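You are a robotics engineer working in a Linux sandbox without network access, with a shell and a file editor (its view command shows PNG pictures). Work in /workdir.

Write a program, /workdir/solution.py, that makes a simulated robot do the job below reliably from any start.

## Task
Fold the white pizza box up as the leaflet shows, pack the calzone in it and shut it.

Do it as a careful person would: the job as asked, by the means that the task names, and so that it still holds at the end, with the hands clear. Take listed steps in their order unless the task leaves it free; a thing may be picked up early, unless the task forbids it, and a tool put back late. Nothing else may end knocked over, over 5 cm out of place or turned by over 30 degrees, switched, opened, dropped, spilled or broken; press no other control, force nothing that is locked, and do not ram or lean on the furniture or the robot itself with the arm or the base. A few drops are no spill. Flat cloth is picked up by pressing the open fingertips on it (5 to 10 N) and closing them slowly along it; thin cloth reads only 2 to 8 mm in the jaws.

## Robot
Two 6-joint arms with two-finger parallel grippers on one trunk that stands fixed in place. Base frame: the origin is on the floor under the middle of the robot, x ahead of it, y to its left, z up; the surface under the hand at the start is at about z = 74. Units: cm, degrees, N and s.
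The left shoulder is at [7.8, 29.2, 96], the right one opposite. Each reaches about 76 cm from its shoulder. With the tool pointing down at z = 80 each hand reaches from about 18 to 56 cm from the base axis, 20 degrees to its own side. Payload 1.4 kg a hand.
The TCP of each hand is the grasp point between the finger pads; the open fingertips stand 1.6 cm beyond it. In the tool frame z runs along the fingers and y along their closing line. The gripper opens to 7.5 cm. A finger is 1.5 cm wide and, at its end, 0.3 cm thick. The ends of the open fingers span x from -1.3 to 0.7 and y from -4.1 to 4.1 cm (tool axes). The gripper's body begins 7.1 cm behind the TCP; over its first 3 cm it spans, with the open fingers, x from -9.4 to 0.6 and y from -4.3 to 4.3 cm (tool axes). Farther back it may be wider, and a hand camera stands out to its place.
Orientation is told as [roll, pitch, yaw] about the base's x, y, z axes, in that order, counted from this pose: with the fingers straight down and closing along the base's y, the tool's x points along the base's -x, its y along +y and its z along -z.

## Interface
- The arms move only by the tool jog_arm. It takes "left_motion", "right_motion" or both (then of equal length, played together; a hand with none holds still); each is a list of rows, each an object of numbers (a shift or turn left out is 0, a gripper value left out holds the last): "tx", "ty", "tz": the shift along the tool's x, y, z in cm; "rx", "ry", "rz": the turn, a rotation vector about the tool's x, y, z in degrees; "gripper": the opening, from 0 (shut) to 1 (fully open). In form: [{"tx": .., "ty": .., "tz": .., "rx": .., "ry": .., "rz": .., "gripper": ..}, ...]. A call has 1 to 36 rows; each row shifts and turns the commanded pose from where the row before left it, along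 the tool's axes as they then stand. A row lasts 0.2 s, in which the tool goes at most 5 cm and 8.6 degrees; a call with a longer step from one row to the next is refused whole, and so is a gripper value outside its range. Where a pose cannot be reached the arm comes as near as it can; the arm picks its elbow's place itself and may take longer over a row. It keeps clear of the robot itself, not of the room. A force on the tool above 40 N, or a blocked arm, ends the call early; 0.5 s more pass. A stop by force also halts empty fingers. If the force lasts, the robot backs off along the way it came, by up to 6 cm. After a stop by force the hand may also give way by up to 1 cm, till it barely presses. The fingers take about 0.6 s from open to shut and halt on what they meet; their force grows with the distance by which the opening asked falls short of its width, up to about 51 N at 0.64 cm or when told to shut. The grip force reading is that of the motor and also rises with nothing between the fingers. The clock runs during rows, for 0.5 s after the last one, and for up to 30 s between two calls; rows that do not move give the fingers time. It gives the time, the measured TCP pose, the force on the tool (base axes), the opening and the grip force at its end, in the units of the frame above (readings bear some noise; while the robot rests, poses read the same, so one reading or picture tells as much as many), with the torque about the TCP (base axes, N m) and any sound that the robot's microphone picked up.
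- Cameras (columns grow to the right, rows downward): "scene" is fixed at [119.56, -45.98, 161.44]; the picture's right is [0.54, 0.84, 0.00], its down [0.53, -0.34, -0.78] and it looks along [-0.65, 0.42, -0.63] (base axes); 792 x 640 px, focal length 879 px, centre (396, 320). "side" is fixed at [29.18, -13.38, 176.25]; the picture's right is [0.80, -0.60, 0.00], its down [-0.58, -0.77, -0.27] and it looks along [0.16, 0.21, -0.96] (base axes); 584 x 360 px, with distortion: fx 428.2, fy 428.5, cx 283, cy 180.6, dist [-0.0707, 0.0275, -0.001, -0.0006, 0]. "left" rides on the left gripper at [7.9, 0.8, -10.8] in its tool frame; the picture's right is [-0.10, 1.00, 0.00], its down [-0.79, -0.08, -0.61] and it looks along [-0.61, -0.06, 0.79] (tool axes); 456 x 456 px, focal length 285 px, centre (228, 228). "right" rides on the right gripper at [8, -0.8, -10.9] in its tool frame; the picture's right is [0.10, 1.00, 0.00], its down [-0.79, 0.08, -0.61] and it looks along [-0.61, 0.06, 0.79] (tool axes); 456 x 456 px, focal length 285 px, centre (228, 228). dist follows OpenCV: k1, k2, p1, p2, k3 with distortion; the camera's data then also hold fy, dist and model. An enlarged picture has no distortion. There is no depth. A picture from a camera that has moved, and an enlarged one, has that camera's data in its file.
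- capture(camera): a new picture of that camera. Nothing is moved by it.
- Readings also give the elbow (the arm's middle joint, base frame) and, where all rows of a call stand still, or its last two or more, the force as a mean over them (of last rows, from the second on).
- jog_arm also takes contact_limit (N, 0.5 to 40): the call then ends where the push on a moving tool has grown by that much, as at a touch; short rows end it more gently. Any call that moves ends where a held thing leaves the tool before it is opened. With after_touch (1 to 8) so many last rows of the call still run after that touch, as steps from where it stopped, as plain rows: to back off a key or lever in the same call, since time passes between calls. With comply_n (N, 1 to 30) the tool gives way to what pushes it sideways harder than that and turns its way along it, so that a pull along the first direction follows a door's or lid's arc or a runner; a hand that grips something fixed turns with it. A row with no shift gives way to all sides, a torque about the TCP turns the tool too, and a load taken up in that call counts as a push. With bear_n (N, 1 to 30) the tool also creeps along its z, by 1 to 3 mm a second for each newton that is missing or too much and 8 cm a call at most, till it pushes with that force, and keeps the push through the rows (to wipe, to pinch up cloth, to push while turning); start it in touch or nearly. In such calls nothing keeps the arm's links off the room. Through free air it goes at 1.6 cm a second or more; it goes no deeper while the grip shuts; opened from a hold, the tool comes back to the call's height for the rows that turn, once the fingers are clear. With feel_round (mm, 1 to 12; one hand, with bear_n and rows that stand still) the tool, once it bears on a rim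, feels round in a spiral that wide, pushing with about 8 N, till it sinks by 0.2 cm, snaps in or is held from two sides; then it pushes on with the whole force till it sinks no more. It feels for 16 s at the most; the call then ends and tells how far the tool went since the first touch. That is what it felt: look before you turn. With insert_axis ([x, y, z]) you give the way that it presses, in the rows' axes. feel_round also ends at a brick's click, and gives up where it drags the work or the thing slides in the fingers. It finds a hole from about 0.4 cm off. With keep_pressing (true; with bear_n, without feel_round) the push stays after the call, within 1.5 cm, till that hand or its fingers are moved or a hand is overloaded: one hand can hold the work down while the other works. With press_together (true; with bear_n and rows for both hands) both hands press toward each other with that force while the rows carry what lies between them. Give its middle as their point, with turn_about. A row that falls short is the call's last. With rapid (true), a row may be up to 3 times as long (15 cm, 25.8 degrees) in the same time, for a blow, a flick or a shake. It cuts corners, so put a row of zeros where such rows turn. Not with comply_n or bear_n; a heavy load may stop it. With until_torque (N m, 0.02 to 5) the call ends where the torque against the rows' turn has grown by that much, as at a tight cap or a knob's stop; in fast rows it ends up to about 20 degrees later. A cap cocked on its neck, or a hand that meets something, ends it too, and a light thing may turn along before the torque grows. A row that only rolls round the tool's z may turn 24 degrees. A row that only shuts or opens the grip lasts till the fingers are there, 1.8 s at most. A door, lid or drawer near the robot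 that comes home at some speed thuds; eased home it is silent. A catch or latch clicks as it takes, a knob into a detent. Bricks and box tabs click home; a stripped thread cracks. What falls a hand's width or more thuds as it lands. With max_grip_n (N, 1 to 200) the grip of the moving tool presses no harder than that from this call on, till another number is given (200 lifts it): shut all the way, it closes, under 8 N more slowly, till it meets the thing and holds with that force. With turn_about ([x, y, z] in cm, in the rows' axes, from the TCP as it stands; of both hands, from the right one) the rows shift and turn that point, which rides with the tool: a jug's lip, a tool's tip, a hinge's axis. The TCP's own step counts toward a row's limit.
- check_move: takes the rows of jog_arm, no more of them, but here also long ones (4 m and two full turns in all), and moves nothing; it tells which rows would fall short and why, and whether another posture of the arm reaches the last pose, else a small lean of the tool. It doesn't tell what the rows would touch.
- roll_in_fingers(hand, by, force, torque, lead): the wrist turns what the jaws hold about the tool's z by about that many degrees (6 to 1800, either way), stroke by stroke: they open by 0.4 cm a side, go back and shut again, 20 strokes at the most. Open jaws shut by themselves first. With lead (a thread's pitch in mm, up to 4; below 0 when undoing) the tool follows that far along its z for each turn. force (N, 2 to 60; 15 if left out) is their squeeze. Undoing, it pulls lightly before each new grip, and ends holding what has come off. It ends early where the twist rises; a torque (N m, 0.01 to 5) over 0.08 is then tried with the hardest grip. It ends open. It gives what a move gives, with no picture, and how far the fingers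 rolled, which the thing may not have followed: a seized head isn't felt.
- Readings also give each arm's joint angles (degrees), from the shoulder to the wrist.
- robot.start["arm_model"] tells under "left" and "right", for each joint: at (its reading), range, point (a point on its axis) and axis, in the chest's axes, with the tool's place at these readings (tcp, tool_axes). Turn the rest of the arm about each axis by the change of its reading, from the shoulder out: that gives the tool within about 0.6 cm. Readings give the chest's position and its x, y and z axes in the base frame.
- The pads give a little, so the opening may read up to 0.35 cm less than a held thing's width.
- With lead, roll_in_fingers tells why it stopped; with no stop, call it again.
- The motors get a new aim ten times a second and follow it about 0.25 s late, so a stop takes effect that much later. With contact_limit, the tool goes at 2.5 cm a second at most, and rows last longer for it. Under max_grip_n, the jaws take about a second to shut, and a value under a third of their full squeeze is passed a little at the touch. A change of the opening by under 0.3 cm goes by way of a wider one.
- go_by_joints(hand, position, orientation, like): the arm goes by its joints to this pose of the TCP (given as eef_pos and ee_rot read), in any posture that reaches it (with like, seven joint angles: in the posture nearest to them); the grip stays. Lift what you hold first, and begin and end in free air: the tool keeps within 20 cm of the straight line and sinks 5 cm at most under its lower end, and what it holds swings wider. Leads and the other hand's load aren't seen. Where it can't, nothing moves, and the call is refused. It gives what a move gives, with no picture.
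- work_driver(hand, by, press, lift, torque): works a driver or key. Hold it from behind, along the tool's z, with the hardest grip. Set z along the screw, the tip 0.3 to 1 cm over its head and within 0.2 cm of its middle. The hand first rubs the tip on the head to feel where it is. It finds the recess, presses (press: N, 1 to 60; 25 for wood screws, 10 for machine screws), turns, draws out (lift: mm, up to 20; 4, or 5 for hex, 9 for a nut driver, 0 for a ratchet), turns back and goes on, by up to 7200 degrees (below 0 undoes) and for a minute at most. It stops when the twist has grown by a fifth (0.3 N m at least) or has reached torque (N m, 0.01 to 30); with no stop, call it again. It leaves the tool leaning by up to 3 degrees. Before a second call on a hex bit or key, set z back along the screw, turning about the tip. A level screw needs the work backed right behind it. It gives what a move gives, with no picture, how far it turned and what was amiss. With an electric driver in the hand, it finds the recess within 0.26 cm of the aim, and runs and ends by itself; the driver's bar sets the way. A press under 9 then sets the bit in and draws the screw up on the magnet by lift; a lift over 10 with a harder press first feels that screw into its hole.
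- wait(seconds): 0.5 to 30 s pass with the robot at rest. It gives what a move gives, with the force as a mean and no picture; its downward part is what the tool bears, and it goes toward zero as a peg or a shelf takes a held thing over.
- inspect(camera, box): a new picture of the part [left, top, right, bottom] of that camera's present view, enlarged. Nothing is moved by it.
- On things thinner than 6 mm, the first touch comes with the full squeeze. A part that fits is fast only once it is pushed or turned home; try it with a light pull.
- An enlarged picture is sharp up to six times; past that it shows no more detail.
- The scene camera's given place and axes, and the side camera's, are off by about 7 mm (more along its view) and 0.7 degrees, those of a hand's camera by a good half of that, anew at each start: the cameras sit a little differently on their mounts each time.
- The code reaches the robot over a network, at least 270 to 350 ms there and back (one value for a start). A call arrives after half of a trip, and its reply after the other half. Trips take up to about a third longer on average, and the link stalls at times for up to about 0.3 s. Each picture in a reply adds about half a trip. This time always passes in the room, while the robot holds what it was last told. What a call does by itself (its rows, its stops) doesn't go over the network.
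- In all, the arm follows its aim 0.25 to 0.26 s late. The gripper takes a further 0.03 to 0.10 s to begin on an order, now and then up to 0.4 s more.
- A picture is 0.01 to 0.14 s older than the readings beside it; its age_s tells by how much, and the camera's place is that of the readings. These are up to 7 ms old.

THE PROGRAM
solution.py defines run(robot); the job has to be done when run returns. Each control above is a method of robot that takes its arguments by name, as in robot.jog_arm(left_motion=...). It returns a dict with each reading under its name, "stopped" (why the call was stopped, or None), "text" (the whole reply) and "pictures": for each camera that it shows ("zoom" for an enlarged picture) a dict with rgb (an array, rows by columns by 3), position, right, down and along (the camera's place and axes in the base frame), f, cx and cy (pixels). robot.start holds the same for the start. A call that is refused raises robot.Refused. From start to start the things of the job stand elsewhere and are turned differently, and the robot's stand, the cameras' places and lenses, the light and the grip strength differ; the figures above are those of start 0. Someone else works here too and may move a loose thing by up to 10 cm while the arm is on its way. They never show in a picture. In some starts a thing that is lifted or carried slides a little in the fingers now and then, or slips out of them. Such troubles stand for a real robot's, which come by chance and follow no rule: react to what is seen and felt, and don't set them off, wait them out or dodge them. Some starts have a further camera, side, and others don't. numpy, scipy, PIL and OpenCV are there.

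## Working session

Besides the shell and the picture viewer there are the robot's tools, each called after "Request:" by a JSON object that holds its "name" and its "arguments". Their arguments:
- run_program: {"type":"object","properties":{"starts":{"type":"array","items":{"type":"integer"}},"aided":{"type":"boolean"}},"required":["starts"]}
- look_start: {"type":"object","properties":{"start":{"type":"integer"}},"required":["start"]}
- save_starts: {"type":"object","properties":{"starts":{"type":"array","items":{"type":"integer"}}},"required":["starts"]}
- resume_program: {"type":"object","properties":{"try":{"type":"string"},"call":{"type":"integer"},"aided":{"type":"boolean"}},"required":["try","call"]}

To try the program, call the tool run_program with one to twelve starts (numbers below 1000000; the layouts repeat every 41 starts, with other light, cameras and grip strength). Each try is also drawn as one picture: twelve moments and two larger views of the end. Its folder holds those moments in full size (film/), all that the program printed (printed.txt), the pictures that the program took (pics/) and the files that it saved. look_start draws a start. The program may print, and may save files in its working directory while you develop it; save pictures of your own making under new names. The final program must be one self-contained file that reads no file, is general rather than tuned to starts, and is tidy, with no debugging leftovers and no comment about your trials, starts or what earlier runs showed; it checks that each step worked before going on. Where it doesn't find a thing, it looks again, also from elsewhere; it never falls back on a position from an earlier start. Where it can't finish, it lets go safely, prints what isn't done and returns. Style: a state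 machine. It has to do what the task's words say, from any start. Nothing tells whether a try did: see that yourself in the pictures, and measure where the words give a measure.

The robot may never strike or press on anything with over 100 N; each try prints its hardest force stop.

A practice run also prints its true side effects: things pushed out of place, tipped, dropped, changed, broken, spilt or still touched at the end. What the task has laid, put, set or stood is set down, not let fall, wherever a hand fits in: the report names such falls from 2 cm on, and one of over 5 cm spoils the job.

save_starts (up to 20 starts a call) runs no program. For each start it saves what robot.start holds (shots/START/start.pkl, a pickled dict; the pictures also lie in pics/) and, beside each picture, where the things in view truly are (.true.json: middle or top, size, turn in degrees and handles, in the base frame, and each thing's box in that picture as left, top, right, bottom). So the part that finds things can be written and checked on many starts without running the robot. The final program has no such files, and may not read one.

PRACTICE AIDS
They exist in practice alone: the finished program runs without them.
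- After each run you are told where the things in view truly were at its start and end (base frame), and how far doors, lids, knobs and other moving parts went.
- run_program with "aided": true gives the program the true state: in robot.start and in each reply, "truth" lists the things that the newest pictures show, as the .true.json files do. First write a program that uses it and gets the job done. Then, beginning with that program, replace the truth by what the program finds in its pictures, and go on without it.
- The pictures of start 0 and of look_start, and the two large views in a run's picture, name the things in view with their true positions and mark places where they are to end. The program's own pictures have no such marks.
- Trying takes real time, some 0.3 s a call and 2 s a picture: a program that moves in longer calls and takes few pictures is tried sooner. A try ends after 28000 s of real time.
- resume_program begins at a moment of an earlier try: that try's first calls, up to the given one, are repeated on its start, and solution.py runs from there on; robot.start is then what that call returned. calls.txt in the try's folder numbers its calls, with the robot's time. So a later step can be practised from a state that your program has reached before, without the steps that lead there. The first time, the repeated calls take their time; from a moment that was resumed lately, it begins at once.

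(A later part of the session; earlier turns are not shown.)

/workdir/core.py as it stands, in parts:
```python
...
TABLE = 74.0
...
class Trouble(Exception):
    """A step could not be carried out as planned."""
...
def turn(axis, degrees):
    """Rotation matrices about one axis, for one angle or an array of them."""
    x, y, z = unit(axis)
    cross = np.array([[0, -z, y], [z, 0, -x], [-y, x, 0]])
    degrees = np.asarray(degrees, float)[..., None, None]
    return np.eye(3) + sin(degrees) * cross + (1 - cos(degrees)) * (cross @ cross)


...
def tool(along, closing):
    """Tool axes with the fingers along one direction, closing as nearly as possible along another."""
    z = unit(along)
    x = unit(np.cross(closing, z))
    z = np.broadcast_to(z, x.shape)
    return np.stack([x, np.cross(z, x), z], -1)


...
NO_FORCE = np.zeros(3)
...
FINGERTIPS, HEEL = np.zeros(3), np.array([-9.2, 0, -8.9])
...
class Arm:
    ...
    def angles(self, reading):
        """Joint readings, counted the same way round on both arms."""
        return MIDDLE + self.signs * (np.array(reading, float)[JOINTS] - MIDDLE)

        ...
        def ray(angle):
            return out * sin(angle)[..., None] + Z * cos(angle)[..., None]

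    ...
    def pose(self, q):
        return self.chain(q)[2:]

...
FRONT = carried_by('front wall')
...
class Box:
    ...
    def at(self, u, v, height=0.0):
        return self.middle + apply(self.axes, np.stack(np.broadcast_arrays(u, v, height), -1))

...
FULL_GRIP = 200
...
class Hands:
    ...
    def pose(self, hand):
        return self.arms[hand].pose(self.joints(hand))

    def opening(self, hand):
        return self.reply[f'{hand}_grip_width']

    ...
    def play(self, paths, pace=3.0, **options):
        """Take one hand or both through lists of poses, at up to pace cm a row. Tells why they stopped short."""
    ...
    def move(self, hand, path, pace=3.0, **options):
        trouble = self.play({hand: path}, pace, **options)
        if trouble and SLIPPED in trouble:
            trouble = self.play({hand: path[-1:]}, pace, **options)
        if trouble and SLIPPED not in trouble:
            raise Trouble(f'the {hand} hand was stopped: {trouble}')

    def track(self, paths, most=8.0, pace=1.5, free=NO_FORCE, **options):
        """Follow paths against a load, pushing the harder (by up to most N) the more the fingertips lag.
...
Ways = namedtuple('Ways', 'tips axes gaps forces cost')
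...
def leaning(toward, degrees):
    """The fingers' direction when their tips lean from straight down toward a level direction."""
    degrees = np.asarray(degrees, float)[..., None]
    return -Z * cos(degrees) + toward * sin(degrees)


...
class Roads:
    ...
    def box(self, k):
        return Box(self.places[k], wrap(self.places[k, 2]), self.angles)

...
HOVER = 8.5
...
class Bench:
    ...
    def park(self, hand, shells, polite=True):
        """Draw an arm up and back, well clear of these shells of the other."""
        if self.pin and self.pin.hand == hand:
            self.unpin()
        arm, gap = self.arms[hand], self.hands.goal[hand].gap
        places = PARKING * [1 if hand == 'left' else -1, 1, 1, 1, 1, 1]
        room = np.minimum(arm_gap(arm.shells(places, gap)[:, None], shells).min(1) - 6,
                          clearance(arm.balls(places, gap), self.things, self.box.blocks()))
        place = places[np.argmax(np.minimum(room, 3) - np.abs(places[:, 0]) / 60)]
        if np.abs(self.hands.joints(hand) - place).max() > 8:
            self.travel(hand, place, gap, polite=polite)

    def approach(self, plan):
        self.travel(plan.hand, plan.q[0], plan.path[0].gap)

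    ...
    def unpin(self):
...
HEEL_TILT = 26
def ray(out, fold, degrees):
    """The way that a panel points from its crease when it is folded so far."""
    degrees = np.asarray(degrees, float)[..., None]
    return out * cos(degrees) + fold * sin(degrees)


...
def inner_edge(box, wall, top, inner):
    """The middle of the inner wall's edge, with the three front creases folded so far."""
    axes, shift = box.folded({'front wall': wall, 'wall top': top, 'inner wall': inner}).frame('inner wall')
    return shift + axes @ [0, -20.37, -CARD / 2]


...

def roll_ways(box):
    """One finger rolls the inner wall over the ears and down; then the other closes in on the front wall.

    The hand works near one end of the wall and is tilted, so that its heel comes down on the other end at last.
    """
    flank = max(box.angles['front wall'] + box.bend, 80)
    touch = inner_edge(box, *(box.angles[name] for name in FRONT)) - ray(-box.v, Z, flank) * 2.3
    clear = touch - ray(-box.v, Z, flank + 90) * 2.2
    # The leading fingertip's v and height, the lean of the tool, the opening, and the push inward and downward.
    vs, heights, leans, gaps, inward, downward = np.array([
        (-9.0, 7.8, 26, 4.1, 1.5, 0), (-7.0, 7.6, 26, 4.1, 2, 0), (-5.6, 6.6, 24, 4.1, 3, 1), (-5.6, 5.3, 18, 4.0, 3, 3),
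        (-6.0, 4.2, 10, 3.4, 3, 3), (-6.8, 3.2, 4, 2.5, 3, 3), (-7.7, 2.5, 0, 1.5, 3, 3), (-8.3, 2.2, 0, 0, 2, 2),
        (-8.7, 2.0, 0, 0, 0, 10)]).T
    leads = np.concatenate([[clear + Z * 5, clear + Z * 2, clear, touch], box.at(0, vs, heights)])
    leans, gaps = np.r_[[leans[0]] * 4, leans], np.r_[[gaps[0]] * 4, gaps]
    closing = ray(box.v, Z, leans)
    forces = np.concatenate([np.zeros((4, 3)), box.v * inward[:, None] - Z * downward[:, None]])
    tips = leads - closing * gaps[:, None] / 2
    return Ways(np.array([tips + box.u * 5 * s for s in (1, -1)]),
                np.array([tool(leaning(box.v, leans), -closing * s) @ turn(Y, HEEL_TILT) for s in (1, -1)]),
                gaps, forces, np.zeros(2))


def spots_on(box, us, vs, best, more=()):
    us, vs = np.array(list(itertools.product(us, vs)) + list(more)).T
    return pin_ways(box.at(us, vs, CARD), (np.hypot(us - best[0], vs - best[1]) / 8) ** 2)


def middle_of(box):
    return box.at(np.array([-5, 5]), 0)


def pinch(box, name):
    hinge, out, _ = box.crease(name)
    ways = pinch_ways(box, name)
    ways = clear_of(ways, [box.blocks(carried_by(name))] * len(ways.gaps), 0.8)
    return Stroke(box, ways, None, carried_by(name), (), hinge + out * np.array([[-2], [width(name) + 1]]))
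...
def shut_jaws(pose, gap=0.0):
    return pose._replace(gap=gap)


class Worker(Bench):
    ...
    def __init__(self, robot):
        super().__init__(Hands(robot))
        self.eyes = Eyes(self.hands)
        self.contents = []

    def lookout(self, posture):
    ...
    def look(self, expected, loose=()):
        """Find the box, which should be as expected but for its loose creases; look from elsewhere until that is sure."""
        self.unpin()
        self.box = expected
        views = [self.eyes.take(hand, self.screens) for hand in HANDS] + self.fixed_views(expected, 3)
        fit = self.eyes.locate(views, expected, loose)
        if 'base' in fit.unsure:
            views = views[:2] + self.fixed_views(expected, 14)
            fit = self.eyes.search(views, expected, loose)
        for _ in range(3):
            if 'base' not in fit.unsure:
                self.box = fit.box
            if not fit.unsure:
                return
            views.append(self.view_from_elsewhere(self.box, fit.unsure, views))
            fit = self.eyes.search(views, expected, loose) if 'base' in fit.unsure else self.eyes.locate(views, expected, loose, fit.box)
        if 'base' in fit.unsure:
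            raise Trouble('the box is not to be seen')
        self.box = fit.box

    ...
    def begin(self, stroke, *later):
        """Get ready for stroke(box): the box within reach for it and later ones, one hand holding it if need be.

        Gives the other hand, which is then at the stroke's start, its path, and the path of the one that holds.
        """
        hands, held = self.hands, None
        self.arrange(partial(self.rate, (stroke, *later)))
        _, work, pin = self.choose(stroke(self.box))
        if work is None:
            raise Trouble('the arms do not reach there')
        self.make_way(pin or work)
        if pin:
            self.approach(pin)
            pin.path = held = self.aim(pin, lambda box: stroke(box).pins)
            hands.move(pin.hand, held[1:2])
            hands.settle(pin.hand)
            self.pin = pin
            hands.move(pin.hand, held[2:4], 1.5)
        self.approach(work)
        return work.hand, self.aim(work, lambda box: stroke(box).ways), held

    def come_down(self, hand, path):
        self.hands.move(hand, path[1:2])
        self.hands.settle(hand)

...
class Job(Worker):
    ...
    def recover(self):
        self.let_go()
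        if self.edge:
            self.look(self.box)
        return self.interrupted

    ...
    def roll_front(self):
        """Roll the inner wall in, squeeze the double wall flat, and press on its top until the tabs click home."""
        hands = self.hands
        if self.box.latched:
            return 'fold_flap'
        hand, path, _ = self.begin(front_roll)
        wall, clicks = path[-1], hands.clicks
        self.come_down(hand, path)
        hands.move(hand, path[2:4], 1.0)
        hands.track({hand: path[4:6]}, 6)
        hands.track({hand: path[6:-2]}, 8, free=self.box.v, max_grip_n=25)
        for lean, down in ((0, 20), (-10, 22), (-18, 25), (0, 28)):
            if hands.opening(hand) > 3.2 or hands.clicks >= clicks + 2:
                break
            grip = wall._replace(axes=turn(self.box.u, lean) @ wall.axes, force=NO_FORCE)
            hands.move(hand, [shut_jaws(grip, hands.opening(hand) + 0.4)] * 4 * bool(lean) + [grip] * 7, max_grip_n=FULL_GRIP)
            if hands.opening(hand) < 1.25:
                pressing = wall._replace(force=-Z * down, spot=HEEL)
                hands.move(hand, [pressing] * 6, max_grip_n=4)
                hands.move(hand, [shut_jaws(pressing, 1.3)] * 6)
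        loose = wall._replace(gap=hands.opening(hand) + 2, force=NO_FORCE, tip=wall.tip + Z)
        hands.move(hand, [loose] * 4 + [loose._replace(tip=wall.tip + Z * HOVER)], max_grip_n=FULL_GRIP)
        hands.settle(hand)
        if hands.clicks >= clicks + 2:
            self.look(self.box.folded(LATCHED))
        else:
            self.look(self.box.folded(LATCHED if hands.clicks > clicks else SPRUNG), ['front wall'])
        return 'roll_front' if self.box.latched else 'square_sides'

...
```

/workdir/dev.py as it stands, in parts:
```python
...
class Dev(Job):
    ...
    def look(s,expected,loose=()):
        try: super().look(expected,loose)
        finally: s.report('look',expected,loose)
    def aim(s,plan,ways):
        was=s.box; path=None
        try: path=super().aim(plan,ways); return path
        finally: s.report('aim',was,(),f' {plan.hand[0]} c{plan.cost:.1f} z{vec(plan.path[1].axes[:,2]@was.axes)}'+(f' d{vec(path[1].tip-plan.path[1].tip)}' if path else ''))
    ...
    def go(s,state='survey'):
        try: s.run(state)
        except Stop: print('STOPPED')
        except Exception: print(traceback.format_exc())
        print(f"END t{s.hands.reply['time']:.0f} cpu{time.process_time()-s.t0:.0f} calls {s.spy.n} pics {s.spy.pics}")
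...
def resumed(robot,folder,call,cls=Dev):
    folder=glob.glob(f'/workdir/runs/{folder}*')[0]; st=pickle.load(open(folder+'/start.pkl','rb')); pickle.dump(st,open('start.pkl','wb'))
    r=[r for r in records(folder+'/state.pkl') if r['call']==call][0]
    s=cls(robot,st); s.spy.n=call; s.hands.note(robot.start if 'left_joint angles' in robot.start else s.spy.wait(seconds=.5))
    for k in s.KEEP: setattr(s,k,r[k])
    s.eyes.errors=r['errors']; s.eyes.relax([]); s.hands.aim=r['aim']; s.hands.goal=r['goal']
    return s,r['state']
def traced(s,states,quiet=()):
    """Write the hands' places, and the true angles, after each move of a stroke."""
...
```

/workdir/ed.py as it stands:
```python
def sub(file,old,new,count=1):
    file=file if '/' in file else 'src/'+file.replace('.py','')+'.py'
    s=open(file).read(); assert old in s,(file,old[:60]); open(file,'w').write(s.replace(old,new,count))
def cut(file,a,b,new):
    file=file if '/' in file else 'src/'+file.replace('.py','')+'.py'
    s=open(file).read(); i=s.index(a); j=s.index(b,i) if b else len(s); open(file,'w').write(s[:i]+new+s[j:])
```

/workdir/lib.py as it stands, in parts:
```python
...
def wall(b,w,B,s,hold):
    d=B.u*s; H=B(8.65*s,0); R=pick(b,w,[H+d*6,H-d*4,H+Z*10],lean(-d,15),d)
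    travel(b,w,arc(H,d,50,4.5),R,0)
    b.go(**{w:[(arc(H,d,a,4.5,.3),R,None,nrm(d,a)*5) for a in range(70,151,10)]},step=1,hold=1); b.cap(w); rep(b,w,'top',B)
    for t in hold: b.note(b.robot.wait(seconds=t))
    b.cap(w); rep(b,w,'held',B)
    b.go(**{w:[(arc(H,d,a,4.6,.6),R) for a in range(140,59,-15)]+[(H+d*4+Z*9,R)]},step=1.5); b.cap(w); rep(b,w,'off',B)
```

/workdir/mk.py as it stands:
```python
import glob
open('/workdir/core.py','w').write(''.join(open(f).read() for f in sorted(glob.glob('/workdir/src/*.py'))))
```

```bash
cd /workdir && cat > /tmp/e.py <<'EOF'
import sys; sys.path.insert(0,'/workdir')
from ed import *
cut('g_folds',"def roll_ways(box):","def spots_on",'''# The leading fingertip's v and height, the lean of the tool, the opening, and the push inward and downward.
ROLL = [(-9.0, 7.8, 26, 4.1, 1.5, 0), (-7.0, 7.6, 26, 4.1, 2, 0), (-5.6, 6.6, 24, 4.1, 3, 1), (-5.6, 5.3, 18, 4.0, 3, 3),
        (-6.0, 4.2, 10, 3.4, 3, 3), (-6.8, 3.2, 4, 2.5, 3, 3), (-7.7, 2.5, 0, 1.5, 3, 3), (-8.3, 2.2, 0, 0, 2, 2),
        (-8.7, 2.0, 0, 0, 0, 10)]
# If the inner wall hangs over already, the trailing finger pushes the front wall upright first.
OVERHUNG = [(-9.8, 13.5, 28, 7, 0, 0), (-9.8, 10, 28, 7, 0, 0), (-9.6, 7.4, 28, 7, 0, 0), (-8.0, 7.3, 28, 7, 1, 0),
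            (-5.6, 7.3, 28, 7, 3, 0), (-3.5, 7.4, 28, 7, 3, 0), (-5.3, 6.1, 24, 4.5, 3, 1)]


def roll_ways(box):
    """One finger rolls the inner wall over the ears and down; then the other closes in on the front wall.

    The hand works near one end of the wall and is tilted, so that its heel comes down on the other end at last.
    """
    flank = max(box.angles['front wall'] + box.bend, 80)
    touch = inner_edge(box, *(box.angles[name] for name in FRONT)) - ray(-box.v, Z, flank) * 2.3
    clear = touch - ray(-box.v, Z, flank + 90) * 2.2
    rows = [((point - box.middle) @ box.v, point[2] - TABLE, *ROLL[0][2:4], 0, 0)
            for point in (clear + Z * 5, clear + Z * 2, clear, touch)] + ROLL
    vs, heights, leans, gaps, inward, downward = np.transpose(OVERHUNG + ROLL[3:] if box.bend > 75 else rows)
    closing = ray(box.v, Z, leans)
    tips = box.at(0, vs, heights) - closing * gaps[:, None] / 2
    return Ways(np.array([tips + box.u * 5 * s for s in (1, -1)]),
                np.array([tool(leaning(box.v, leans), -closing * s) @ turn(Y, HEEL_TILT) for s in (1, -1)]),
                gaps, box.v * inward[:, None] - Z * downward[:, None], np.zeros(2))


''')
cut('k_job',"        for lean, down in ((0, 20)","        loose = wall._replace",'''        for lean, down in ((0, 26), (0, 31), (-10, 31), (-16, 31), (0, 35)):
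            if hands.opening(hand) > 3.2 or hands.clicks >= clicks + 2:
                break
            grip = wall._replace(axes=turn(self.box.u, lean) @ wall.axes, force=NO_FORCE)
            loosened = [shut_jaws(grip, hands.opening(hand) + 0.4)] * 4 * (down > 26)
            if not hands.play({hand: loosened + [grip] * 7}, max_grip_n=FULL_GRIP) and hands.opening(hand) < 1.25:
                pressing = wall._replace(force=-Z * down, spot=HEEL)
                hands.play({hand: [pressing] * 6}, max_grip_n=4)
                hands.play({hand: [shut_jaws(pressing, 1.3)] * 6})
''')
sub('j_work',"        self.contents = []\n","        self.contents, self.handled = [], []\n")
sub('j_work',"""        self.unpin()
        self.box = expected
""","""        self.unpin()
        self.box, self.handled = expected, loose
""")
sub('j_work',"""        if 'base' in fit.unsure:
            raise Trouble('the box is not to be seen')
        self.box = fit.box
""","""        if 'base' in fit.unsure:
            raise Trouble('the box is not to be seen')
        self.box, self.handled = fit.box, []
""")
sub('j_work',"""            if 'base' not in fit.unsure:
                self.box = fit.box
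            if not fit.unsure:
                return
""","""            if not fit.unsure:
                break
            if 'base' not in fit.unsure:
                self.box = fit.box
""")
sub('j_work',"""        self.approach(work)
        return work.hand, self.aim(work, lambda box: stroke(box).ways), held
""","""        self.approach(work)
        path = self.aim(work, lambda box: stroke(box).ways)
        touched = stroke(self.box).touched
        self.handled = ['front wall'] if 'front wall' in touched else ['back wall'] if 'lid' in touched else touched
        return work.hand, path, held
""")
sub('k_job',"            self.look(self.box)\n        return self.interrupted","            self.look(self.box, self.handled)\n        return self.interrupted")
EOF
python3 /tmp/e.py && python3 mk.py; grep -n "ROLL_FRONT" runs/087_start130*/log.txt | head -4; cat fn.sh
cat > solution.py <<'EOF'
import sys; sys.path.insert(0,'/workdir')
from dev import *
def run(robot):
    d,state=resumed(robot,'087_start130',CALL); d.TROUBLES=2; d.STOP='fold_flap'; traced(d,['roll_front']); d.go(state)
EOF
```

```text
100:#514 t982 cpu45 ROLL_FRONT
108:#568 t1054 cpu48 ROLL_FRONT
114:#651 t1164 cpu52 ROLL_FRONT
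121:#731 t1267 cpu55 ROLL_FRONT
f () 
{ 
    sed -e 's/; the commanded pose is now the measured one//' -e 's/ cpu[0-9]*//' $1 | tr '\n' ' ' | sed -e 's/ #/\n#/g' -e 's/  */ /g' | cut -c1-${2:-330}
}
g () { f $1 ${2:-420} | sed -e 's/ aim [0-9]v/ a/g' -e 's/ z([^)]*)//g' -e 's/ d([^)]*)//g' -e 's/ err([^)]*)\( [lr] c\)/\1/g' -e 's/look \([0-9]\)v/L\1/g' -e 's/ box(/ (/g' | grep -v '^#[0-9]* t[0-9]* [A-Z_]* *$'; }
```

```bash
cd /workdir && sed -i 's/CALL/568/' solution.py && mkdir -p snap/m && cp core.py mock.py off.py layouts.pkl snap/m/ && head -20 off.py && (cd /workdir && nohup python3 mock.py 1 2 5 6 7 11 12 13 15 16 18 19 21 22 23 24 25 26 29 > /tmp/m3.txt 2>&1 &)
```

```text
import pickle, time
from core import *
import core, tools
np.set_printoptions(suppress=True,precision=2,linewidth=200)
def start(n): return pickle.load(open(f'/workdir/shots/{n}/start.pkl','rb'))
def undist(p):
    if p.get('dist') is None: return p
    K=np.array([[p['f'],0,p['cx']-.5],[0,p['fy'],p['cy']-.5],[0,0,1]]); K2=K.copy(); K2[1,1]=p['f']
    return {**p,'rgb':cv2.undistort(p['rgb'],K,np.array(p['dist']),None,K2),'dist':None}
def eyes_at(st):
    class R: start=st
    return Eyes(Hands(R))
def draw(view,box=None,shapes=(),scale=1):
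    im=view.rgb[...,::-1].copy(); im[view.hidden>0]=im[view.hidden>0]//2+np.uint8([50,0,0])
    im=cv2.resize(im,None,fx=scale,fy=scale,interpolation=cv2.INTER_CUBIC)
    def pts(P,cols):
        for p,c in zip(((view.project(P)+.5)*scale).clip(-9999,9999),cols): cv2.circle(im,(int(p[0]),int(p[1])),1,c,-1)
    if box is not None:
        e=edges_of(box,view.position); s=view.support(e,0.15)
        pts(e.points,[(255,0,0) if np.isnan(x) else (0,255,0) if x>.4 else (0,0,255) for x in s])
```

Request:
{"name": "resume_program", "arguments": {"try": "087_start130", "call": 568, "aided": true}}

```text
start 130: the program ran to its end; ended at 1264 s after 149 calls; force stops 4, the hardest at 49 N; side effects: none; picture: runs/088_start130/film.png
truly, at the start (base frame, cm): white pizza box middle [40.4, 10.2, 74.1], turned 66.0 degrees; calzone middle [59.2, -16.7, 76.7], turned -6.0 degrees; white pizza box inside top [40.2, 10.3, 74.3], turned 66.0 degrees; white pizza box back wall middle [29.6, 15.1, 74.1], turned to -0.0 degrees (shut 90.0, open 0.0); white pizza box left back ear middle [25.0, 4.8, 74.1], turned to 0.0 degrees (shut 90.0, open 0.0); white pizza box right back ear middle [34.3, 25.4, 74.1], turned to 0.0 degrees (shut 90.0, open 0.0); white pizza box lid middle [19.3, 19.8, 74.1], turned to 0.0 degrees (shut 90.0, open 0.0); white pizza box left lid wing middle [14.7, 10.6, 74.1], turned to 0.0 degrees (shut 90.0, open 0.0); white pizza box left side middle [35.7, -0.1, 74.1], turned to 0.0 degrees (shut 90.0, open 0.0); white pizza box right lid wing middle [23.2, 29.3, 74.1], turned to 0.0 degrees (shut 90.0, open 0.0); white pizza box right side middle [45.0, 20.6, 74.1], turned to 0.0 degrees (shut 90.0, open 0.0); white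 pizza box lid flap middle [9.4, 24.3, 74.1], turned to 0.0 degrees (shut 90.0, open 0.0); white pizza box front wall middle [51.1, 5.4, 74.1], turned to -0.0 degrees (shut 90.0, open 0.0); white pizza box left front ear middle [46.4, -4.9, 74.1], turned to -0.0 degrees (shut 90.0, open 0.0); white pizza box right front ear middle [55.7, 15.7, 74.1], turned to -0.0 degrees (shut 90.0, open 0.0); white pizza box wall top middle [53.9, 4.1, 74.1], turned to -0.0 degrees (shut 90.0, open 0.0)
truly, at the end (base frame, cm): white pizza box middle [32.1, -1.0, 74.1], turned 9.0 degrees; calzone middle [59.2, -16.7, 76.7], turned -6.0 degrees; white pizza box inside top [32.1, -0.9, 74.3], turned 9.0 degrees; white pizza box wall top middle [33.5, -9.8, 79.5], turned to 89.0 degrees (shut 90.0, open 0.0); white pizza box left front ear middle [27.9, -10.7, 76.7], turned to 89.6 degrees (shut 90.0, open 0.0); white pizza box inner wall middle [33.5, -9.4, 76.8], turned to 90.2 degrees (shut 90.0, open 0.0); white pizza box front wall middle [33.6, -10.1, 76.8], turned to 89.5 degrees (shut 90.0, open 0.0); white pizza box right side middle [40.6, 0.4, 76.8], turned to 89.9 degrees (shut 90.0, open 0.0); white pizza box left side middle [23.6, -2.4, 76.8], turned to 91.1 degrees (shut 90.0, open 0.0); white pizza box right front ear middle [39.2, -8.8, 76.8], turned to 89.6 degrees (shut 90.0, open 0.0); white pizza box right back ear middle [36.3, 9.3, 76.8], turned to 76.4 degrees (shut 90.0, open 0.0); white pizza box left back ear middle [25.1, 6.6, 76.7], turned to 93.1 degrees (shut 90.0, open 0.0); white pizza box back wall middle [30.2, 10.6, 74.2], turned to 0.0 degrees (shut 90.0, open 0.0); white pizza box lid middle [28.4, 21.8, 74.2], turned to -0.0 degrees (shut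 90.0, open 0.0); white pizza box right lid wing middle [38.4, 23.8, 74.2], turned to 0.3 degrees (shut 90.0, open 0.0); white pizza box left lid wing middle [18.2, 20.5, 74.2], turned to 0.1 degrees (shut 90.0, open 0.0)
truly, parts that move: white pizza box back wall turns from 90 (shut) to 0 (open) degrees: -0 at the start, -12.1 to 1 on the way, 0 at the end; white pizza box left back ear turns from 90 (shut) to 0 (open) degrees: 0 at the start, -58.6 to 157.5 on the way, 93.1 at the end; white pizza box right back ear turns from 90 (shut) to 0 (open) degrees: 0 at the start, -56 to 154.1 on the way, 76.4 at the end; white pizza box lid turns from 90 (shut) to 0 (open) degrees: 0 at the start, -0.5 to 9.5 on the way, -0 at the end; white pizza box left lid wing turns from 90 (shut) to 0 (open) degrees: 0 at the start, 0 to 0.2 on the way, 0.1 at the end; white pizza box left side turns from 90 (shut) to 0 (open) degrees: 0 at the start, 0 to 154.8 on the way, 91.1 at the end; white pizza box right lid wing turns from 90 (shut) to 0 (open) degrees: 0 at the start, 0 to 0.5 on the way, 0.3 at the end; white pizza box right side turns from 90 (shut) to 0 (open) degrees: 0 at the start, 0 to 154.1 on the way, 89.9 at the end
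```

```bash
cd /workdir; . ./fn.sh; g runs/088_start130/log.txt 600; cut -d' ' -f1,3- runs/088_start130/trace.txt | cut -c1-190 | head -70; cat /tmp/m3.txt | cut -c1-330
```

```text
#568 t1057 ROLL_FRONT a Eiw-88 Els-4 Elfe+5 BAD l c1.2 a Eiw-88 Elfe+5 BAD r c2.4 !! 641 ['stopped in row 13 (right hand): the force on the tool passed its limit at 40 N (the readings are from after the stop)'] L5 Erfe+4 (31.9 2.3 24.4) fw=44 wt=36 iw=74 ls=92 lfe=95 lbe=93 rs=90 rfe=88 rbe=76
#659 t1187 ROLL_FRONT goal (31.9 -1.7 8.4) 1s carry a Erfe+4 l c0.0 L4 Erfe+4 (31.9 -1.6 9.0) a Erfe+4 l c0.7 a Erfe+4 r c0.2 !! 703 ['stopped in row 1 (right hand): the held thing left the tool'] !! 707 ['heard: click, click'] L4 (31.8 -1.4 8.5) fw=90 wt=89 iw=90 lfe=90
#717 t1262 ROLL_FRONT STOPPED END t1262 calls 717 pics 80 
573 l goal(4.0 3.0 3.5) lag(-0.2 0.4 -0.3) rot(0 0 0) f(0 0 0) w0.00 | fw52 wt40 iw74 ls92 lfe90 lbe93 rs91 rfe90 rbe91 b(0.1 -0.1 -0.2) 
575 l goal(4.0 3.0 0.5) lag(0.2 -0.6 0.4) rot(-1 -0 -0) f(0 0 -16) w0.00 | b(0.1 -0.1 -0.2) 
582 r goal(-5.1 -18.1 8.3) lag(0.1 0.0 -0.1) rot(0 -0 0) f(0 0 0) w4.09 | b(0.0 -0.0 -0.1) 
584 r goal(-5.1 -15.9 6.7) lag(0.2 -0.0 0.2) rot(-0 -1 -0) f(0 0 0) w4.09 | b(0.0 -0.0 -0.1) 
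586 r goal(-5.1 -10.9 7.0) lag(0.3 -0.6 0.1) rot(-1 -1 -0) f(-0 1 0) w4.09 | b(0.0 -0.0 -0.1) 
588 r goal(-5.1 -10.9 7.0) lag(0.2 -0.4 0.2) rot(-1 -0 -0) f(1 0 1) w4.09 | b(0.0 -0.0 -0.1) 
590 r goal(-5.1 -8.9 6.8) lag(-0.1 -0.1 -0.3) rot(-1 0 0) f(1 -0 2) w4.09 | b(0.0 -0.0 -0.1) 
592 r goal(-5.1 -7.5 5.8) lag(-0.0 -0.5 -0.8) rot(-1 0 0) f(-0 3 -1) w4.09 | fw59 wt43 iw78 rfe95 b(0.0 -0.0 -0.1) 
594 r goal(-5.1 -7.5 5.8) lag(0.0 -0.6 -0.7) rot(-1 -0 0) f(-0 3 -3) w4.08 | b(0.0 -0.0 -0.1) 
596 r goal(-5.1 -7.5 5.8) lag(-0.0 -0.6 -0.7) rot(-1 0 0) f(-1 3 -5) w4.07 | b(0.0 -0.0 -0.1) 
598 r goal(-5.1 -7.5 4.7) lag(-0.1 -0.7 -1.4) rot(-2 -0 1) f(-1 3 -9) w4.06 | b(0.0 -0.0 -0.3) 
600 r goal(-5.1 -7.5 4.7) lag(-0.1 -0.7 -1.3) rot(-1 -0 1) f(-2 3 -11) w4.05 | b(0.0 -0.0 -0.3) 
602 r goal(-5.1 -7.5 4.7) lag(-0.1 -0.7 -1.4) rot(-1 -0 1) f(-2 3 -11) w4.06 | b(0.0 -0.0 -0.3) 
604 r goal(-5.1 -7.7 4.0) lag(-0.1 -0.8 -1.7) rot(-1 -0 1) f(-2 3 -11) w3.40 | b(0.0 -0.0 -0.3) 
606 r goal(-5.1 -7.7 4.0) lag(-0.1 -0.8 -1.7) rot(-1 -0 1) f(-2 3 -11) w3.40 | b(0.0 -0.0 -0.3) 
608 r goal(-5.1 -7.7 4.0) lag(-0.1 -0.8 -1.7) rot(-1 -0 1) f(-2 3 -11) w3.40 | b(0.0 -0.0 -0.3) 
610 r goal(-5.1 -8.1 3.2) lag(-0.1 -0.8 -2.2) rot(-2 -0 1) f(-2 3 -11) w2.48 | rfe97 b(0.0 -0.0 -0.3) 
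612 r goal(-5.1 -8.1 3.2) lag(-0.1 -0.8 -2.2) rot(-2 -0 1) f(-2 3 -11) w2.48 | b(0.0 -0.0 -0.3) 
614 r goal(-5.1 -8.1 3.2) lag(-0.1 -0.8 -2.3) rot(-2 -0 1) f(-2 3 -11) w2.48 | b(0.0 -0.0 -0.3) 
616 r goal(-5.1 -8.5 2.6) lag(-0.1 -0.8 -2.8) rot(-2 -0 1) f(-2 3 -11) w1.56 | b(0.0 -0.0 -0.3) 
618 r goal(-5.1 -8.5 2.6) lag(-0.1 -0.8 -2.8) rot(-2 -0 1) f(-2 3 -11) w1.55 | b(0.0 -0.0 -0.3) 
620 r goal(-5.1 -8.5 2.6) lag(-0.0 -0.8 -2.7) rot(-2 -0 1) f(-2 3 -11) w1.55 | b(0.0 -0.0 -0.3) 
622 r goal(-5.1 -8.7 2.1) lag(0.1 -0.4 -3.4) rot(-1 -1 1) f(0 0 0) w0.00 | fw61 lfe93 b(0.0 -0.0 -0.3) 
624 r goal(-5.1 -8.7 2.1) lag(0.6 -0.4 -2.7) rot(-3 -4 3) f(0 0 -26) w0.00 | b(-0.0 -0.1 -0.5) 
626 r goal(-5.1 -8.7 2.1) lag(0.7 -0.9 -2.7) rot(-4 -4 4) f(0 0 -26) w1.26 | b(-0.0 -0.1 -0.7) 
628 r goal(-5.1 -8.7 2.1) lag(0.4 -0.4 -3.4) rot(-1 -2 1) f(0 0 0) w0.00 | b(-0.1 -0.1 -0.7) 
630 r goal(-5.1 -8.7 2.1) lag(0.8 -0.4 -2.7) rot(-2 -4 3) f(0 0 -31) w0.00 | b(-0.1 -0.1 -0.7) 
632 r goal(-5.1 -8.7 2.1) lag(1.0 -0.9 -2.7) rot(-4 -5 4) f(0 0 -31) w1.26 | rfe95 b(-0.1 -0.1 -1.0) 
634 r goal(-5.1 -8.7 2.1) lag(0.6 -1.7 -3.4) rot(-5 -2 1) f(0 0 0) w0.00 | wt34 iw86 b(-0.1 -0.1 -1.0) 
636 r goal(-5.1 -8.7 2.1) lag(1.0 -2.0 -2.8) rot(-6 -6 6) f(0 0 -31) w0.00 | fw63 wt31 iw89 lfe95 rfe97 b(-0.1 -0.1 -1.1) 
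638 r goal(-5.1 -8.7 2.1) lag(1.0 -2.6 -2.8) rot(-7 -5 6) f(0 0 -31) w1.22 | b(-0.1 -0.2 -1.1) 
640 r goal(-5.1 -8.7 2.1) lag(0.8 -2.1 -3.4) rot(-4 -2 2) f(0 0 0) w0.00 | rfe96 b(-0.1 -0.2 -1.0) 
642 r goal(-5.1 -8.7 2.1) lag(3.0 -2.6 -3.9) rot(-6 -11 8) f(0 0 0) w0.00 | fw54 wt38 iw82 rfe92 b(-0.2 -0.3 -1.1) stopped in row 13 (right hand): the force on the tool passed its limit at 4
644 r goal(-5.1 -8.7 2.1) lag(2.8 -2.4 -2.9) rot(-5 -10 7) f(0 0 -31) w1.23 | wt33 iw88 b(-0.3 -0.6 -1.0) 
646 r goal(-5.1 -8.7 2.1) lag(1.6 -0.8 -2.1) rot(-1 -4 0) f(0 0 0) w0.00 | fw52 wt35 iw86 b(0.0 -1.2 0.9) 
648 r goal(-5.1 -8.7 2.1) lag(1.8 -0.8 -1.6) rot(-0 -5 0) f(0 0 -35) w0.00 | wt33 iw89 rfe96 b(-0.0 -1.3 1.1) 
650 r goal(-5.1 -8.7 2.1) lag(1.8 -1.1 -1.6) rot(-1 -5 0) f(0 0 -35) w1.25 | rfe98 rbe90 b(0.1 -1.7 1.2) 
652 r goal(-5.1 -8.7 10.6) lag(0.0 -0.0 1.2) rot(1 1 -1) f(0 0 0) w3.25 | fw44 wt36 iw74 rfe88 rbe76 b(0.5 -2.6 4.3) 
663 l goal(-8.6 0.0 2.7) lag(-0.0 0.4 -0.1) rot(0 0 0) f(0 0 0) w4.00 
664 l goal(-9.9 -1.3 2.7) lag(0.1 0.2 -0.0) rot(0 -0 -0) f(0 0 0) w0.23 
665 l goal(-9.9 -1.3 8.7) lag(0.0 0.1 0.5) rot(-0 0 -0) f(0 0 0) w3.03 
673 l goal(4.0 3.0 3.5) lag(-0.0 0.1 -0.4) rot(1 0 0) f(0 0 0) w0.00 | b(0.1 0.0 -0.3) 
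675 l goal(4.0 3.0 0.5) lag(0.3 -0.5 0.5) rot(-1 -1 0) f(0 0 -16) w0.00 | b(0.1 0.0 -0.3) 
682 r goal(-5.2 -12.9 8.4) lag(-0.1 -0.1 -0.2) rot(-0 -0 -0) f(0 0 0) w6.95 | b(0.1 -0.0 -0.3) 
684 r goal(-5.2 -11.1 5.7) lag(0.1 -0.3 0.1) rot(-1 -0 0) f(-0 1 0) w6.95 | b(0.1 -0.0 -0.3) 
686 r goal(-5.2 -8.7 5.7) lag(0.1 0.3 -0.7) rot(0 -1 1) f(0 3 0) w6.96 | fw59 b(0.1 -0.0 -0.3) 
688 r goal(-5.2 -8.7 5.7) lag(0.0 0.2 -0.6) rot(0 -1 1) f(-1 4 -2) w6.96 | b(0.1 -0.0 -0.3) 
690 r goal(-5.2 -8.7 5.7) lag(0.0 0.1 -0.6) rot(0 -1 1) f(-1 6 -4) w6.96 | b(0.1 -0.0 -0.3) 
692 r goal(-5.2 -6.6 5.8) lag(0.3 -0.3 0.3) rot(1 0 -1) f(-1 6 -5) w6.97 | fw90 rfe91 b(0.1 -0.0 -0.6) 
694 r goal(-5.2 -7.4 5.3) lag(0.3 -0.2 0.4) rot(-0 -0 -0) f(0 3 -1) w5.05 | b(0.1 -0.0 -0.6) 
696 r goal(-5.2 -7.5 4.8) lag(0.3 -0.0 0.3) rot(-0 -1 0) f(1 3 -2) w4.01 | b(0.1 -0.0 -0.5) 
698 r goal(-5.2 -7.7 4.0) lag(0.2 -0.1 -0.1) rot(-0 -1 1) f(1 3 -0) w3.43 | wt42 iw83 rfe93 b(0.1 -0.0 -0.5) 
700 r goal(-5.2 -8.1 3.2) lag(0.2 -0.1 -0.7) rot(-0 -1 1) f(2 3 -1) w2.45 | wt49 iw94 b(0.1 -0.0 -0.5) 
702 r goal(-5.2 -8.1 3.2) lag(0.1 -0.1 -0.5) rot(-0 -1 0) f(1 3 -3) w2.46 | b(0.1 -0.0 -0.5) 
704 r goal(-5.2 -8.5 2.6) lag(0.2 0.3 -0.4) rot(1 -1 -0) f(0 0 0) w1.48 | wt56 iw114 lfe90 rfe90 b(0.1 -0.1 -0.6) stopped in row 1 (right hand): the held thing left the tool; the commanded p
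706 r goal(-5.2 -8.7 2.1) lag(0.3 0.1 -0.8) rot(1 -1 0) f(0 0 0) w0.82 | wt59 iw121 b(0.1 0.1 -0.9) 
708 r goal(-5.2 -8.7 2.1) lag(0.6 0.1 -0.1) rot(-0 -2 0) f(0 0 -26) w0.94 | wt81 iw100 b(0.1 0.1 -0.9) 
710 r goal(-5.2 -8.7 2.1) lag(0.6 0.2 0.0) rot(1 -2 0) f(0 0 -26) w1.33 | wt90 iw90 b(0.1 0.1 -0.9) 
712 r goal(-5.2 -8.7 10.6) lag(-0.1 -0.0 0.6) rot(-0 0 0) f(0 0 0) w3.33 | b(0.1 0.1 -0.6) 
1 cpu 27 sim 963 calls 403 [33,7,51 1s] S iw:1 [39,13,51 0s] S ls:0 ls:1 rs:0 rs:1 rs:3 [39,7,39 2s] Cl ls:1 [37,7,7 3s] Cl rs:2 ls:5 [37,1,-5 1s] Cl fw:0 lf:0 lf:3 llw:2 [43,-5,-5 4s] Cr llw:2 [43,1,31 1s] Cr rlw:0 rlw:1 bw:0 bw:2 bw:2 <DONE>
2 cpu 25 sim 931 calls 374 iw:0 ls:0 [44,5,28 2s] S ls:1 [38,5,40 0s] Cl rs:0 rs:1 ls:1 rs:2 [38,-1,4 3s] Cl rs:2 ls:3 fw:0 lf:0 lf:1 llw:1 [44,-9,4 4s] Cr llw:2 [38,-9,16 0s] Cr rlw:0 rlw:1 bw:0 bw:2 bw:2 <DONE>
5 cpu 24 sim 971 calls 395 iw:0 [35,7,58 0s] S ls:0 ls:1 rs:0 [37,-5,34 1s] Cr rs:1 ls:1 rs:2 [37,-15,6 1s] Cr rs:2 ls:4 [31,-9,6 1s] Cr fw:0 lf:0 lf:1 [43,-21,6 1s] Cr llw:1 llw:3 [43,-15,18 0s] Cr rlw:1 [43,-21,30 1s] Cr rlw:1 [43,-15,18 1s] Cr bw:0 bw:2 bw:2 <DONE>
6 cpu 34 sim 982 calls 400 [33,7,55 0s] S iw:1 [33,13,67 0s] S ls:0 ls:1 rs:0 rs:1 rs:3 rs:4 ls:5 [45,9,83 3s] Cl ls:3 [35,5,3 3s] Cl Cl fw:0 lf:0 lf:3 [41,5,15 1s] Cl llw:1 [53,5,39 4s] Cl llw:2 rlw:0 [53,7,67 1s] Cl rlw:1 bw:3 [45,13,27 3s] Cl bw:2 bw:2 <DONE>
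7 cpu 28 sim 996 calls 403 [34,10,54 0s] S iw:1 [40,10,42 0s] S ls:0 ls:1 rs:0 rs:1 rs:2 ls:3 [44,12,86 4s] Cl ls:3 [40,6,134 2s] Cl rs:2 [28,12,-174 1s] Cl fw:1 [32,26,-154 1s] Cl lf:1 lf:1 [28,26,-174 1s] Cl llw:1 llw:1 [32,26,-158 1s] Cl rlw:1 rlw:2 bw:1 bw:3 bw:3 <DONE>
11 cpu 22 sim 935 calls 395 iw:0 [45,9,-33 1s] S ls:2 ls:1 rs:3 rs:3 ls:1 rs:2 ls:3 [39,9,3 3s] Cl rs:2 [39,3,-9 1s] Cl fw:1 lf:0 lf:5 [57,5,27 2s] Cl llw:1 llw:1 [51,5,39 0s] Cl rlw:0 rlw:2 bw:1 bw:3 bw:3 <DONE>
12 cpu 29 sim 984 calls 388 iw:0 [34,14,33 1s] S ls:2 [34,14,57 3s] S ls:1 rs:0 rs:2 rs:3 rs:4 ls:5 [42,-10,-3 2s] Cr ls:2 [32,-2,-7 1s] Cr fw:0 lf:0 lf:2 [38,-4,5 1s] Cr llw:2 [40,-10,-7 3s] Cr llw:3 [40,-2,17 1s] Cr rlw:2 rlw:4 bw:0 bw:1 bw:1 <DONE>
13 cpu 26 sim 960 calls 383 iw:1 [37,16,38 1s] S ls:0 ls:2 rs:0 rs:1 ls:1 rs:3 [31,10,10 3s] Cl rs:2 [31,2,-22 1s] Cl ls:1 fw:1 lf:0 [35,-4,-14 1s] Cr lf:2 [41,2,10 1s] Cr llw:1 [41,-4,-2 4s] Cl llw:3 [41,-4,22 0s] Cr rlw:0 rlw:1 bw:0 bw:2 bw:2 <DONE>
15 cpu 33 sim 1137 calls 469 iw:4 [48,19,50 1s] S ls:0 ls:1 rs:5 [48,13,38 1s] Cl rs:3 rs:4 ls:4 [48,11,18 1s] Cl ls:2 [44,11,-22 2s] Cl rs:2 fw:1 lf:3 [42,-1,2 2s] Cl lf:2 [54,7,126 2s] Cl Cl llw:1 [54,27,142 1s] Cl llw:1 [52,5,42 2s] Cl Cl rlw:0 [52,27,166 1s] Cl Cl rlw:1 [46,21,166 3s] Cl bw:1 [46,9,142 2s] Cl bw:2 bw:2 <DONE
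16 cpu 27 sim 929 calls 374 iw:0 [35,22,-29 0s] S ls:0 ls:3 rs:5 rs:2 ls:2 rs:2 rs:3 [43,10,7 6s] Cl ls:1 [35,2,-9 3s] Cl fw:1 lf:0 lf:4 llw:1 [31,-14,-25 4s] Cr llw:1 rlw:4 [31,-14,-1 1s] Cr rlw:2 bw:0 bw:2 bw:2 <DONE>
18 cpu 39 sim 1000 calls 402 iw:0 [43,18,-42 1s] S ls:1 ls:2 rs:4 rs:2 ls:2 rs:2 [49,18,-6 7s] Cl ls:2 [43,12,18 3s] Cl rs:2 [39,8,-18 3s] Cl fw:1 lf:0 [55,-4,38 5s] Cr lf:1 [61,-4,50 0s] Cr llw:0 llw:1 rlw:0 rlw:1 bw:5 [55,2,26 6s] Cr bw:3 bw:3 <DONE>
19 cpu 26 sim 938 calls 376 iw:1 ls:0 ls:3 [39,14,33 0s] Cl rs:0 [37,6,25 1s] Cl rs:2 ls:1 rs:2 [31,6,13 3s] Cl rs:3 [37,-12,-11 2s] Cr ls:1 fw:1 lf:0 lf:1 [37,-6,1 1s] Cr llw:1 [33,-10,-27 3s] Cr llw:2 [35,-10,17 1s] Cr rlw:0 rlw:4 bw:0 bw:2 bw:2 <DONE>
21 cpu 28 sim 967 calls 396 [39,6,53 0s] S iw:2 [45,12,53 0s] S ls:0 ls:1 rs:0 rs:1 rs:3 ls:5 [39,6,29 4s] Cl ls:1 [39,6,5 3s] Cl rs:2 [39,0,-7 1s] Cl fw:1 lf:0 lf:3 [39,6,5 0s] Cl llw:1 [45,-6,-7 4s] Cr llw:1 [45,0,29 0s] Cr rlw:0 rlw:1 bw:0 bw:2 bw:2 <DONE>
22 cpu 24 sim 921 calls 380 iw:1 [38,9,60 0s] S ls:0 ls:1 rs:0 rs:1 rs:3 [28,7,4 2s] Cl rs:2 [32,7,20 1s] Cl ls:1 [34,-5,-8 2s] Cl ls:2 fw:0 lf:0 lf:1 llw:2 [40,-9,-16 2s] Cr llw:1 [40,-9,24 0s] Cr rlw:0 rlw:1 bw:0 bw:2 bw:2 <DONE>
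23 cpu 22 sim 952 calls 381 iw:0 [40,12,33 1s] S ls:0 ls:1 rs:0 [34,12,21 1s] Cl rs:2 ls:1 rs:2 [30,4,1 3s] Cl rs:2 [32,-8,-23 1s] Cr ls:1 fw:1 lf:0 lf:2 [32,-2,-11 0s] Cr llw:1 [32,-8,-23 1s] Cr llw:2 [32,-8,9 0s] Cr rlw:0 rlw:3 bw:0 bw:1 bw:1 <DONE>
24 cpu 26 sim 985 calls 396 iw:1 ls:0 [39,7,29 2s] S ls:1 rs:0 rs:1 ls:1 rs:2 [39,-5,5 3s] Cr rs:2 ls:3 [39,-5,-15 1s] Cr fw:1 lf:0 [39,-5,5 1s] Cl lf:1 llw:1 [45,-11,5 3s] Cr llw:2 [45,-15,21 0s] Cr rlw:0 rlw:1 [45,-15,1 1s] Cr bw:0 bw:2 bw:2 <DONE>
25 cpu 33 sim 1015 calls 396 iw:1 ls:0 ls:3 rs:0 rs:1 ls:2 rs:2 [30,13,5 3s] Cl rs:2 [30,7,-27 1s] Cl ls:1 [36,5,-15 1s] Cl fw:1 lf:0 [36,1,1 2s] Cl lf:2 llw:1 [40,-1,-15 3s] Cl llw:2 [52,17,57 1s] Cl rlw:0 [54,17,85 1s] Cl rlw:1 [54,13,101 2s] Cl bw:2 [44,13,165 4s] Cl bw:2 bw:2 <DONE>
26 cpu 26 sim 929 calls 378 iw:1 [37,10,39 0s] S ls:0 ls:1 rs:0 [33,10,23 1s] Cl rs:2 ls:1 rs:2 rs:5 [31,-6,-17 3s] Cl ls:2 fw:1 lf:0 lf:2 llw:2 [37,-12,-13 3s] Cr llw:3 [35,-10,11 0s] Cr rlw:0 rlw:2 [35,-6,-5 1s] Cr bw:0 bw:3 bw:3 <DONE>
29 cpu 26 sim 923 calls 364 iw:1 ls:0 ls:1 rs:0 rs:1 ls:1 rs:3 rs:5 [30,-4,-23 4s] Cl ls:1 [34,-10,-15 1s] Cr fw:1 lf:0 lf:1 [40,-16,9 1s] Cr llw:1 [40,-10,-3 3s] Cr llw:2 [34,-10,9 0s] Cr rlw:1 rlw:2 bw:0 bw:1 bw:1 <DONE>
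```

```bash
cd /workdir && cat > /tmp/e.py <<'EOF'
import sys; sys.path.insert(0,'/workdir')
from ed import *
cut('k_job',"        hands.track({hand: path[6:-2]}, 8, free","        loose = wall._replace",'''        for pose in path[6:-2]:
            if hands.track({hand: [pose]}, 8, free=self.box.v, max_grip_n=25)[hand][2] < -2:
                break
        for lean, down in ((0, 26), (0, 31), (-10, 31), (-16, 31), (0, 35)):
            astride = 0.5 < hands.opening(hand) < 3.2 and hands.pose(hand)[0][2] < wall.tip[2] + 2.2
            if not astride or hands.clicks >= clicks + 2:
                break
            grip = wall._replace(axes=turn(self.box.u, lean) @ wall.axes, force=NO_FORCE)
            loosened = [shut_jaws(grip, hands.opening(hand) + 0.4)] * 4 * (down > 26)
            if not hands.play({hand: loosened + [grip] * 7}, max_grip_n=FULL_GRIP) and 0.5 < hands.opening(hand) < 1.25:
                pressing = wall._replace(force=-Z * down, spot=HEEL)
                hands.play({hand: [pressing] * 6}, max_grip_n=4)
                hands.play({hand: [shut_jaws(pressing, 1.3)] * 6})
''')
sub('k_job',"""        loose = wall._replace(gap=hands.opening(hand) + 2, force=NO_FORCE, tip=wall.tip + Z)
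        hands.move(hand, [loose] * 4 + [loose._replace(tip=wall.tip + Z * HOVER)], max_grip_n=FULL_GRIP)
""","""        loose = hands.goal[hand]._replace(gap=hands.opening(hand) + 2, force=NO_FORCE, tip=hands.pose(hand)[0] + Z * 0.7)
        hands.move(hand, [loose] * 4 + [loose._replace(tip=loose.tip + Z * 7)], max_grip_n=FULL_GRIP)
""")
EOF
python3 /tmp/e.py && python3 mk.py; cat > solution.py <<'EOF'
import sys; sys.path.insert(0,'/workdir')
from dev import *
def run(robot):
    d=Dev(robot); d.LIMIT=2700; d.TROUBLES=5; d.SHARE=.7; traced(d,['roll_front','shut_lid','pack','break_crease']); d.go()
EOF
cp solution.py batch.py; python3 mock.py 2 | cut -c1-100
```

```text
2 cpu 13 sim 759 calls 349 iw:0 ls:0 [44,5,28 2s] S ls:1 [38,5,40 0s] Cl rs:0 rs:1 ls:1 rs:2 [38,-1,
```

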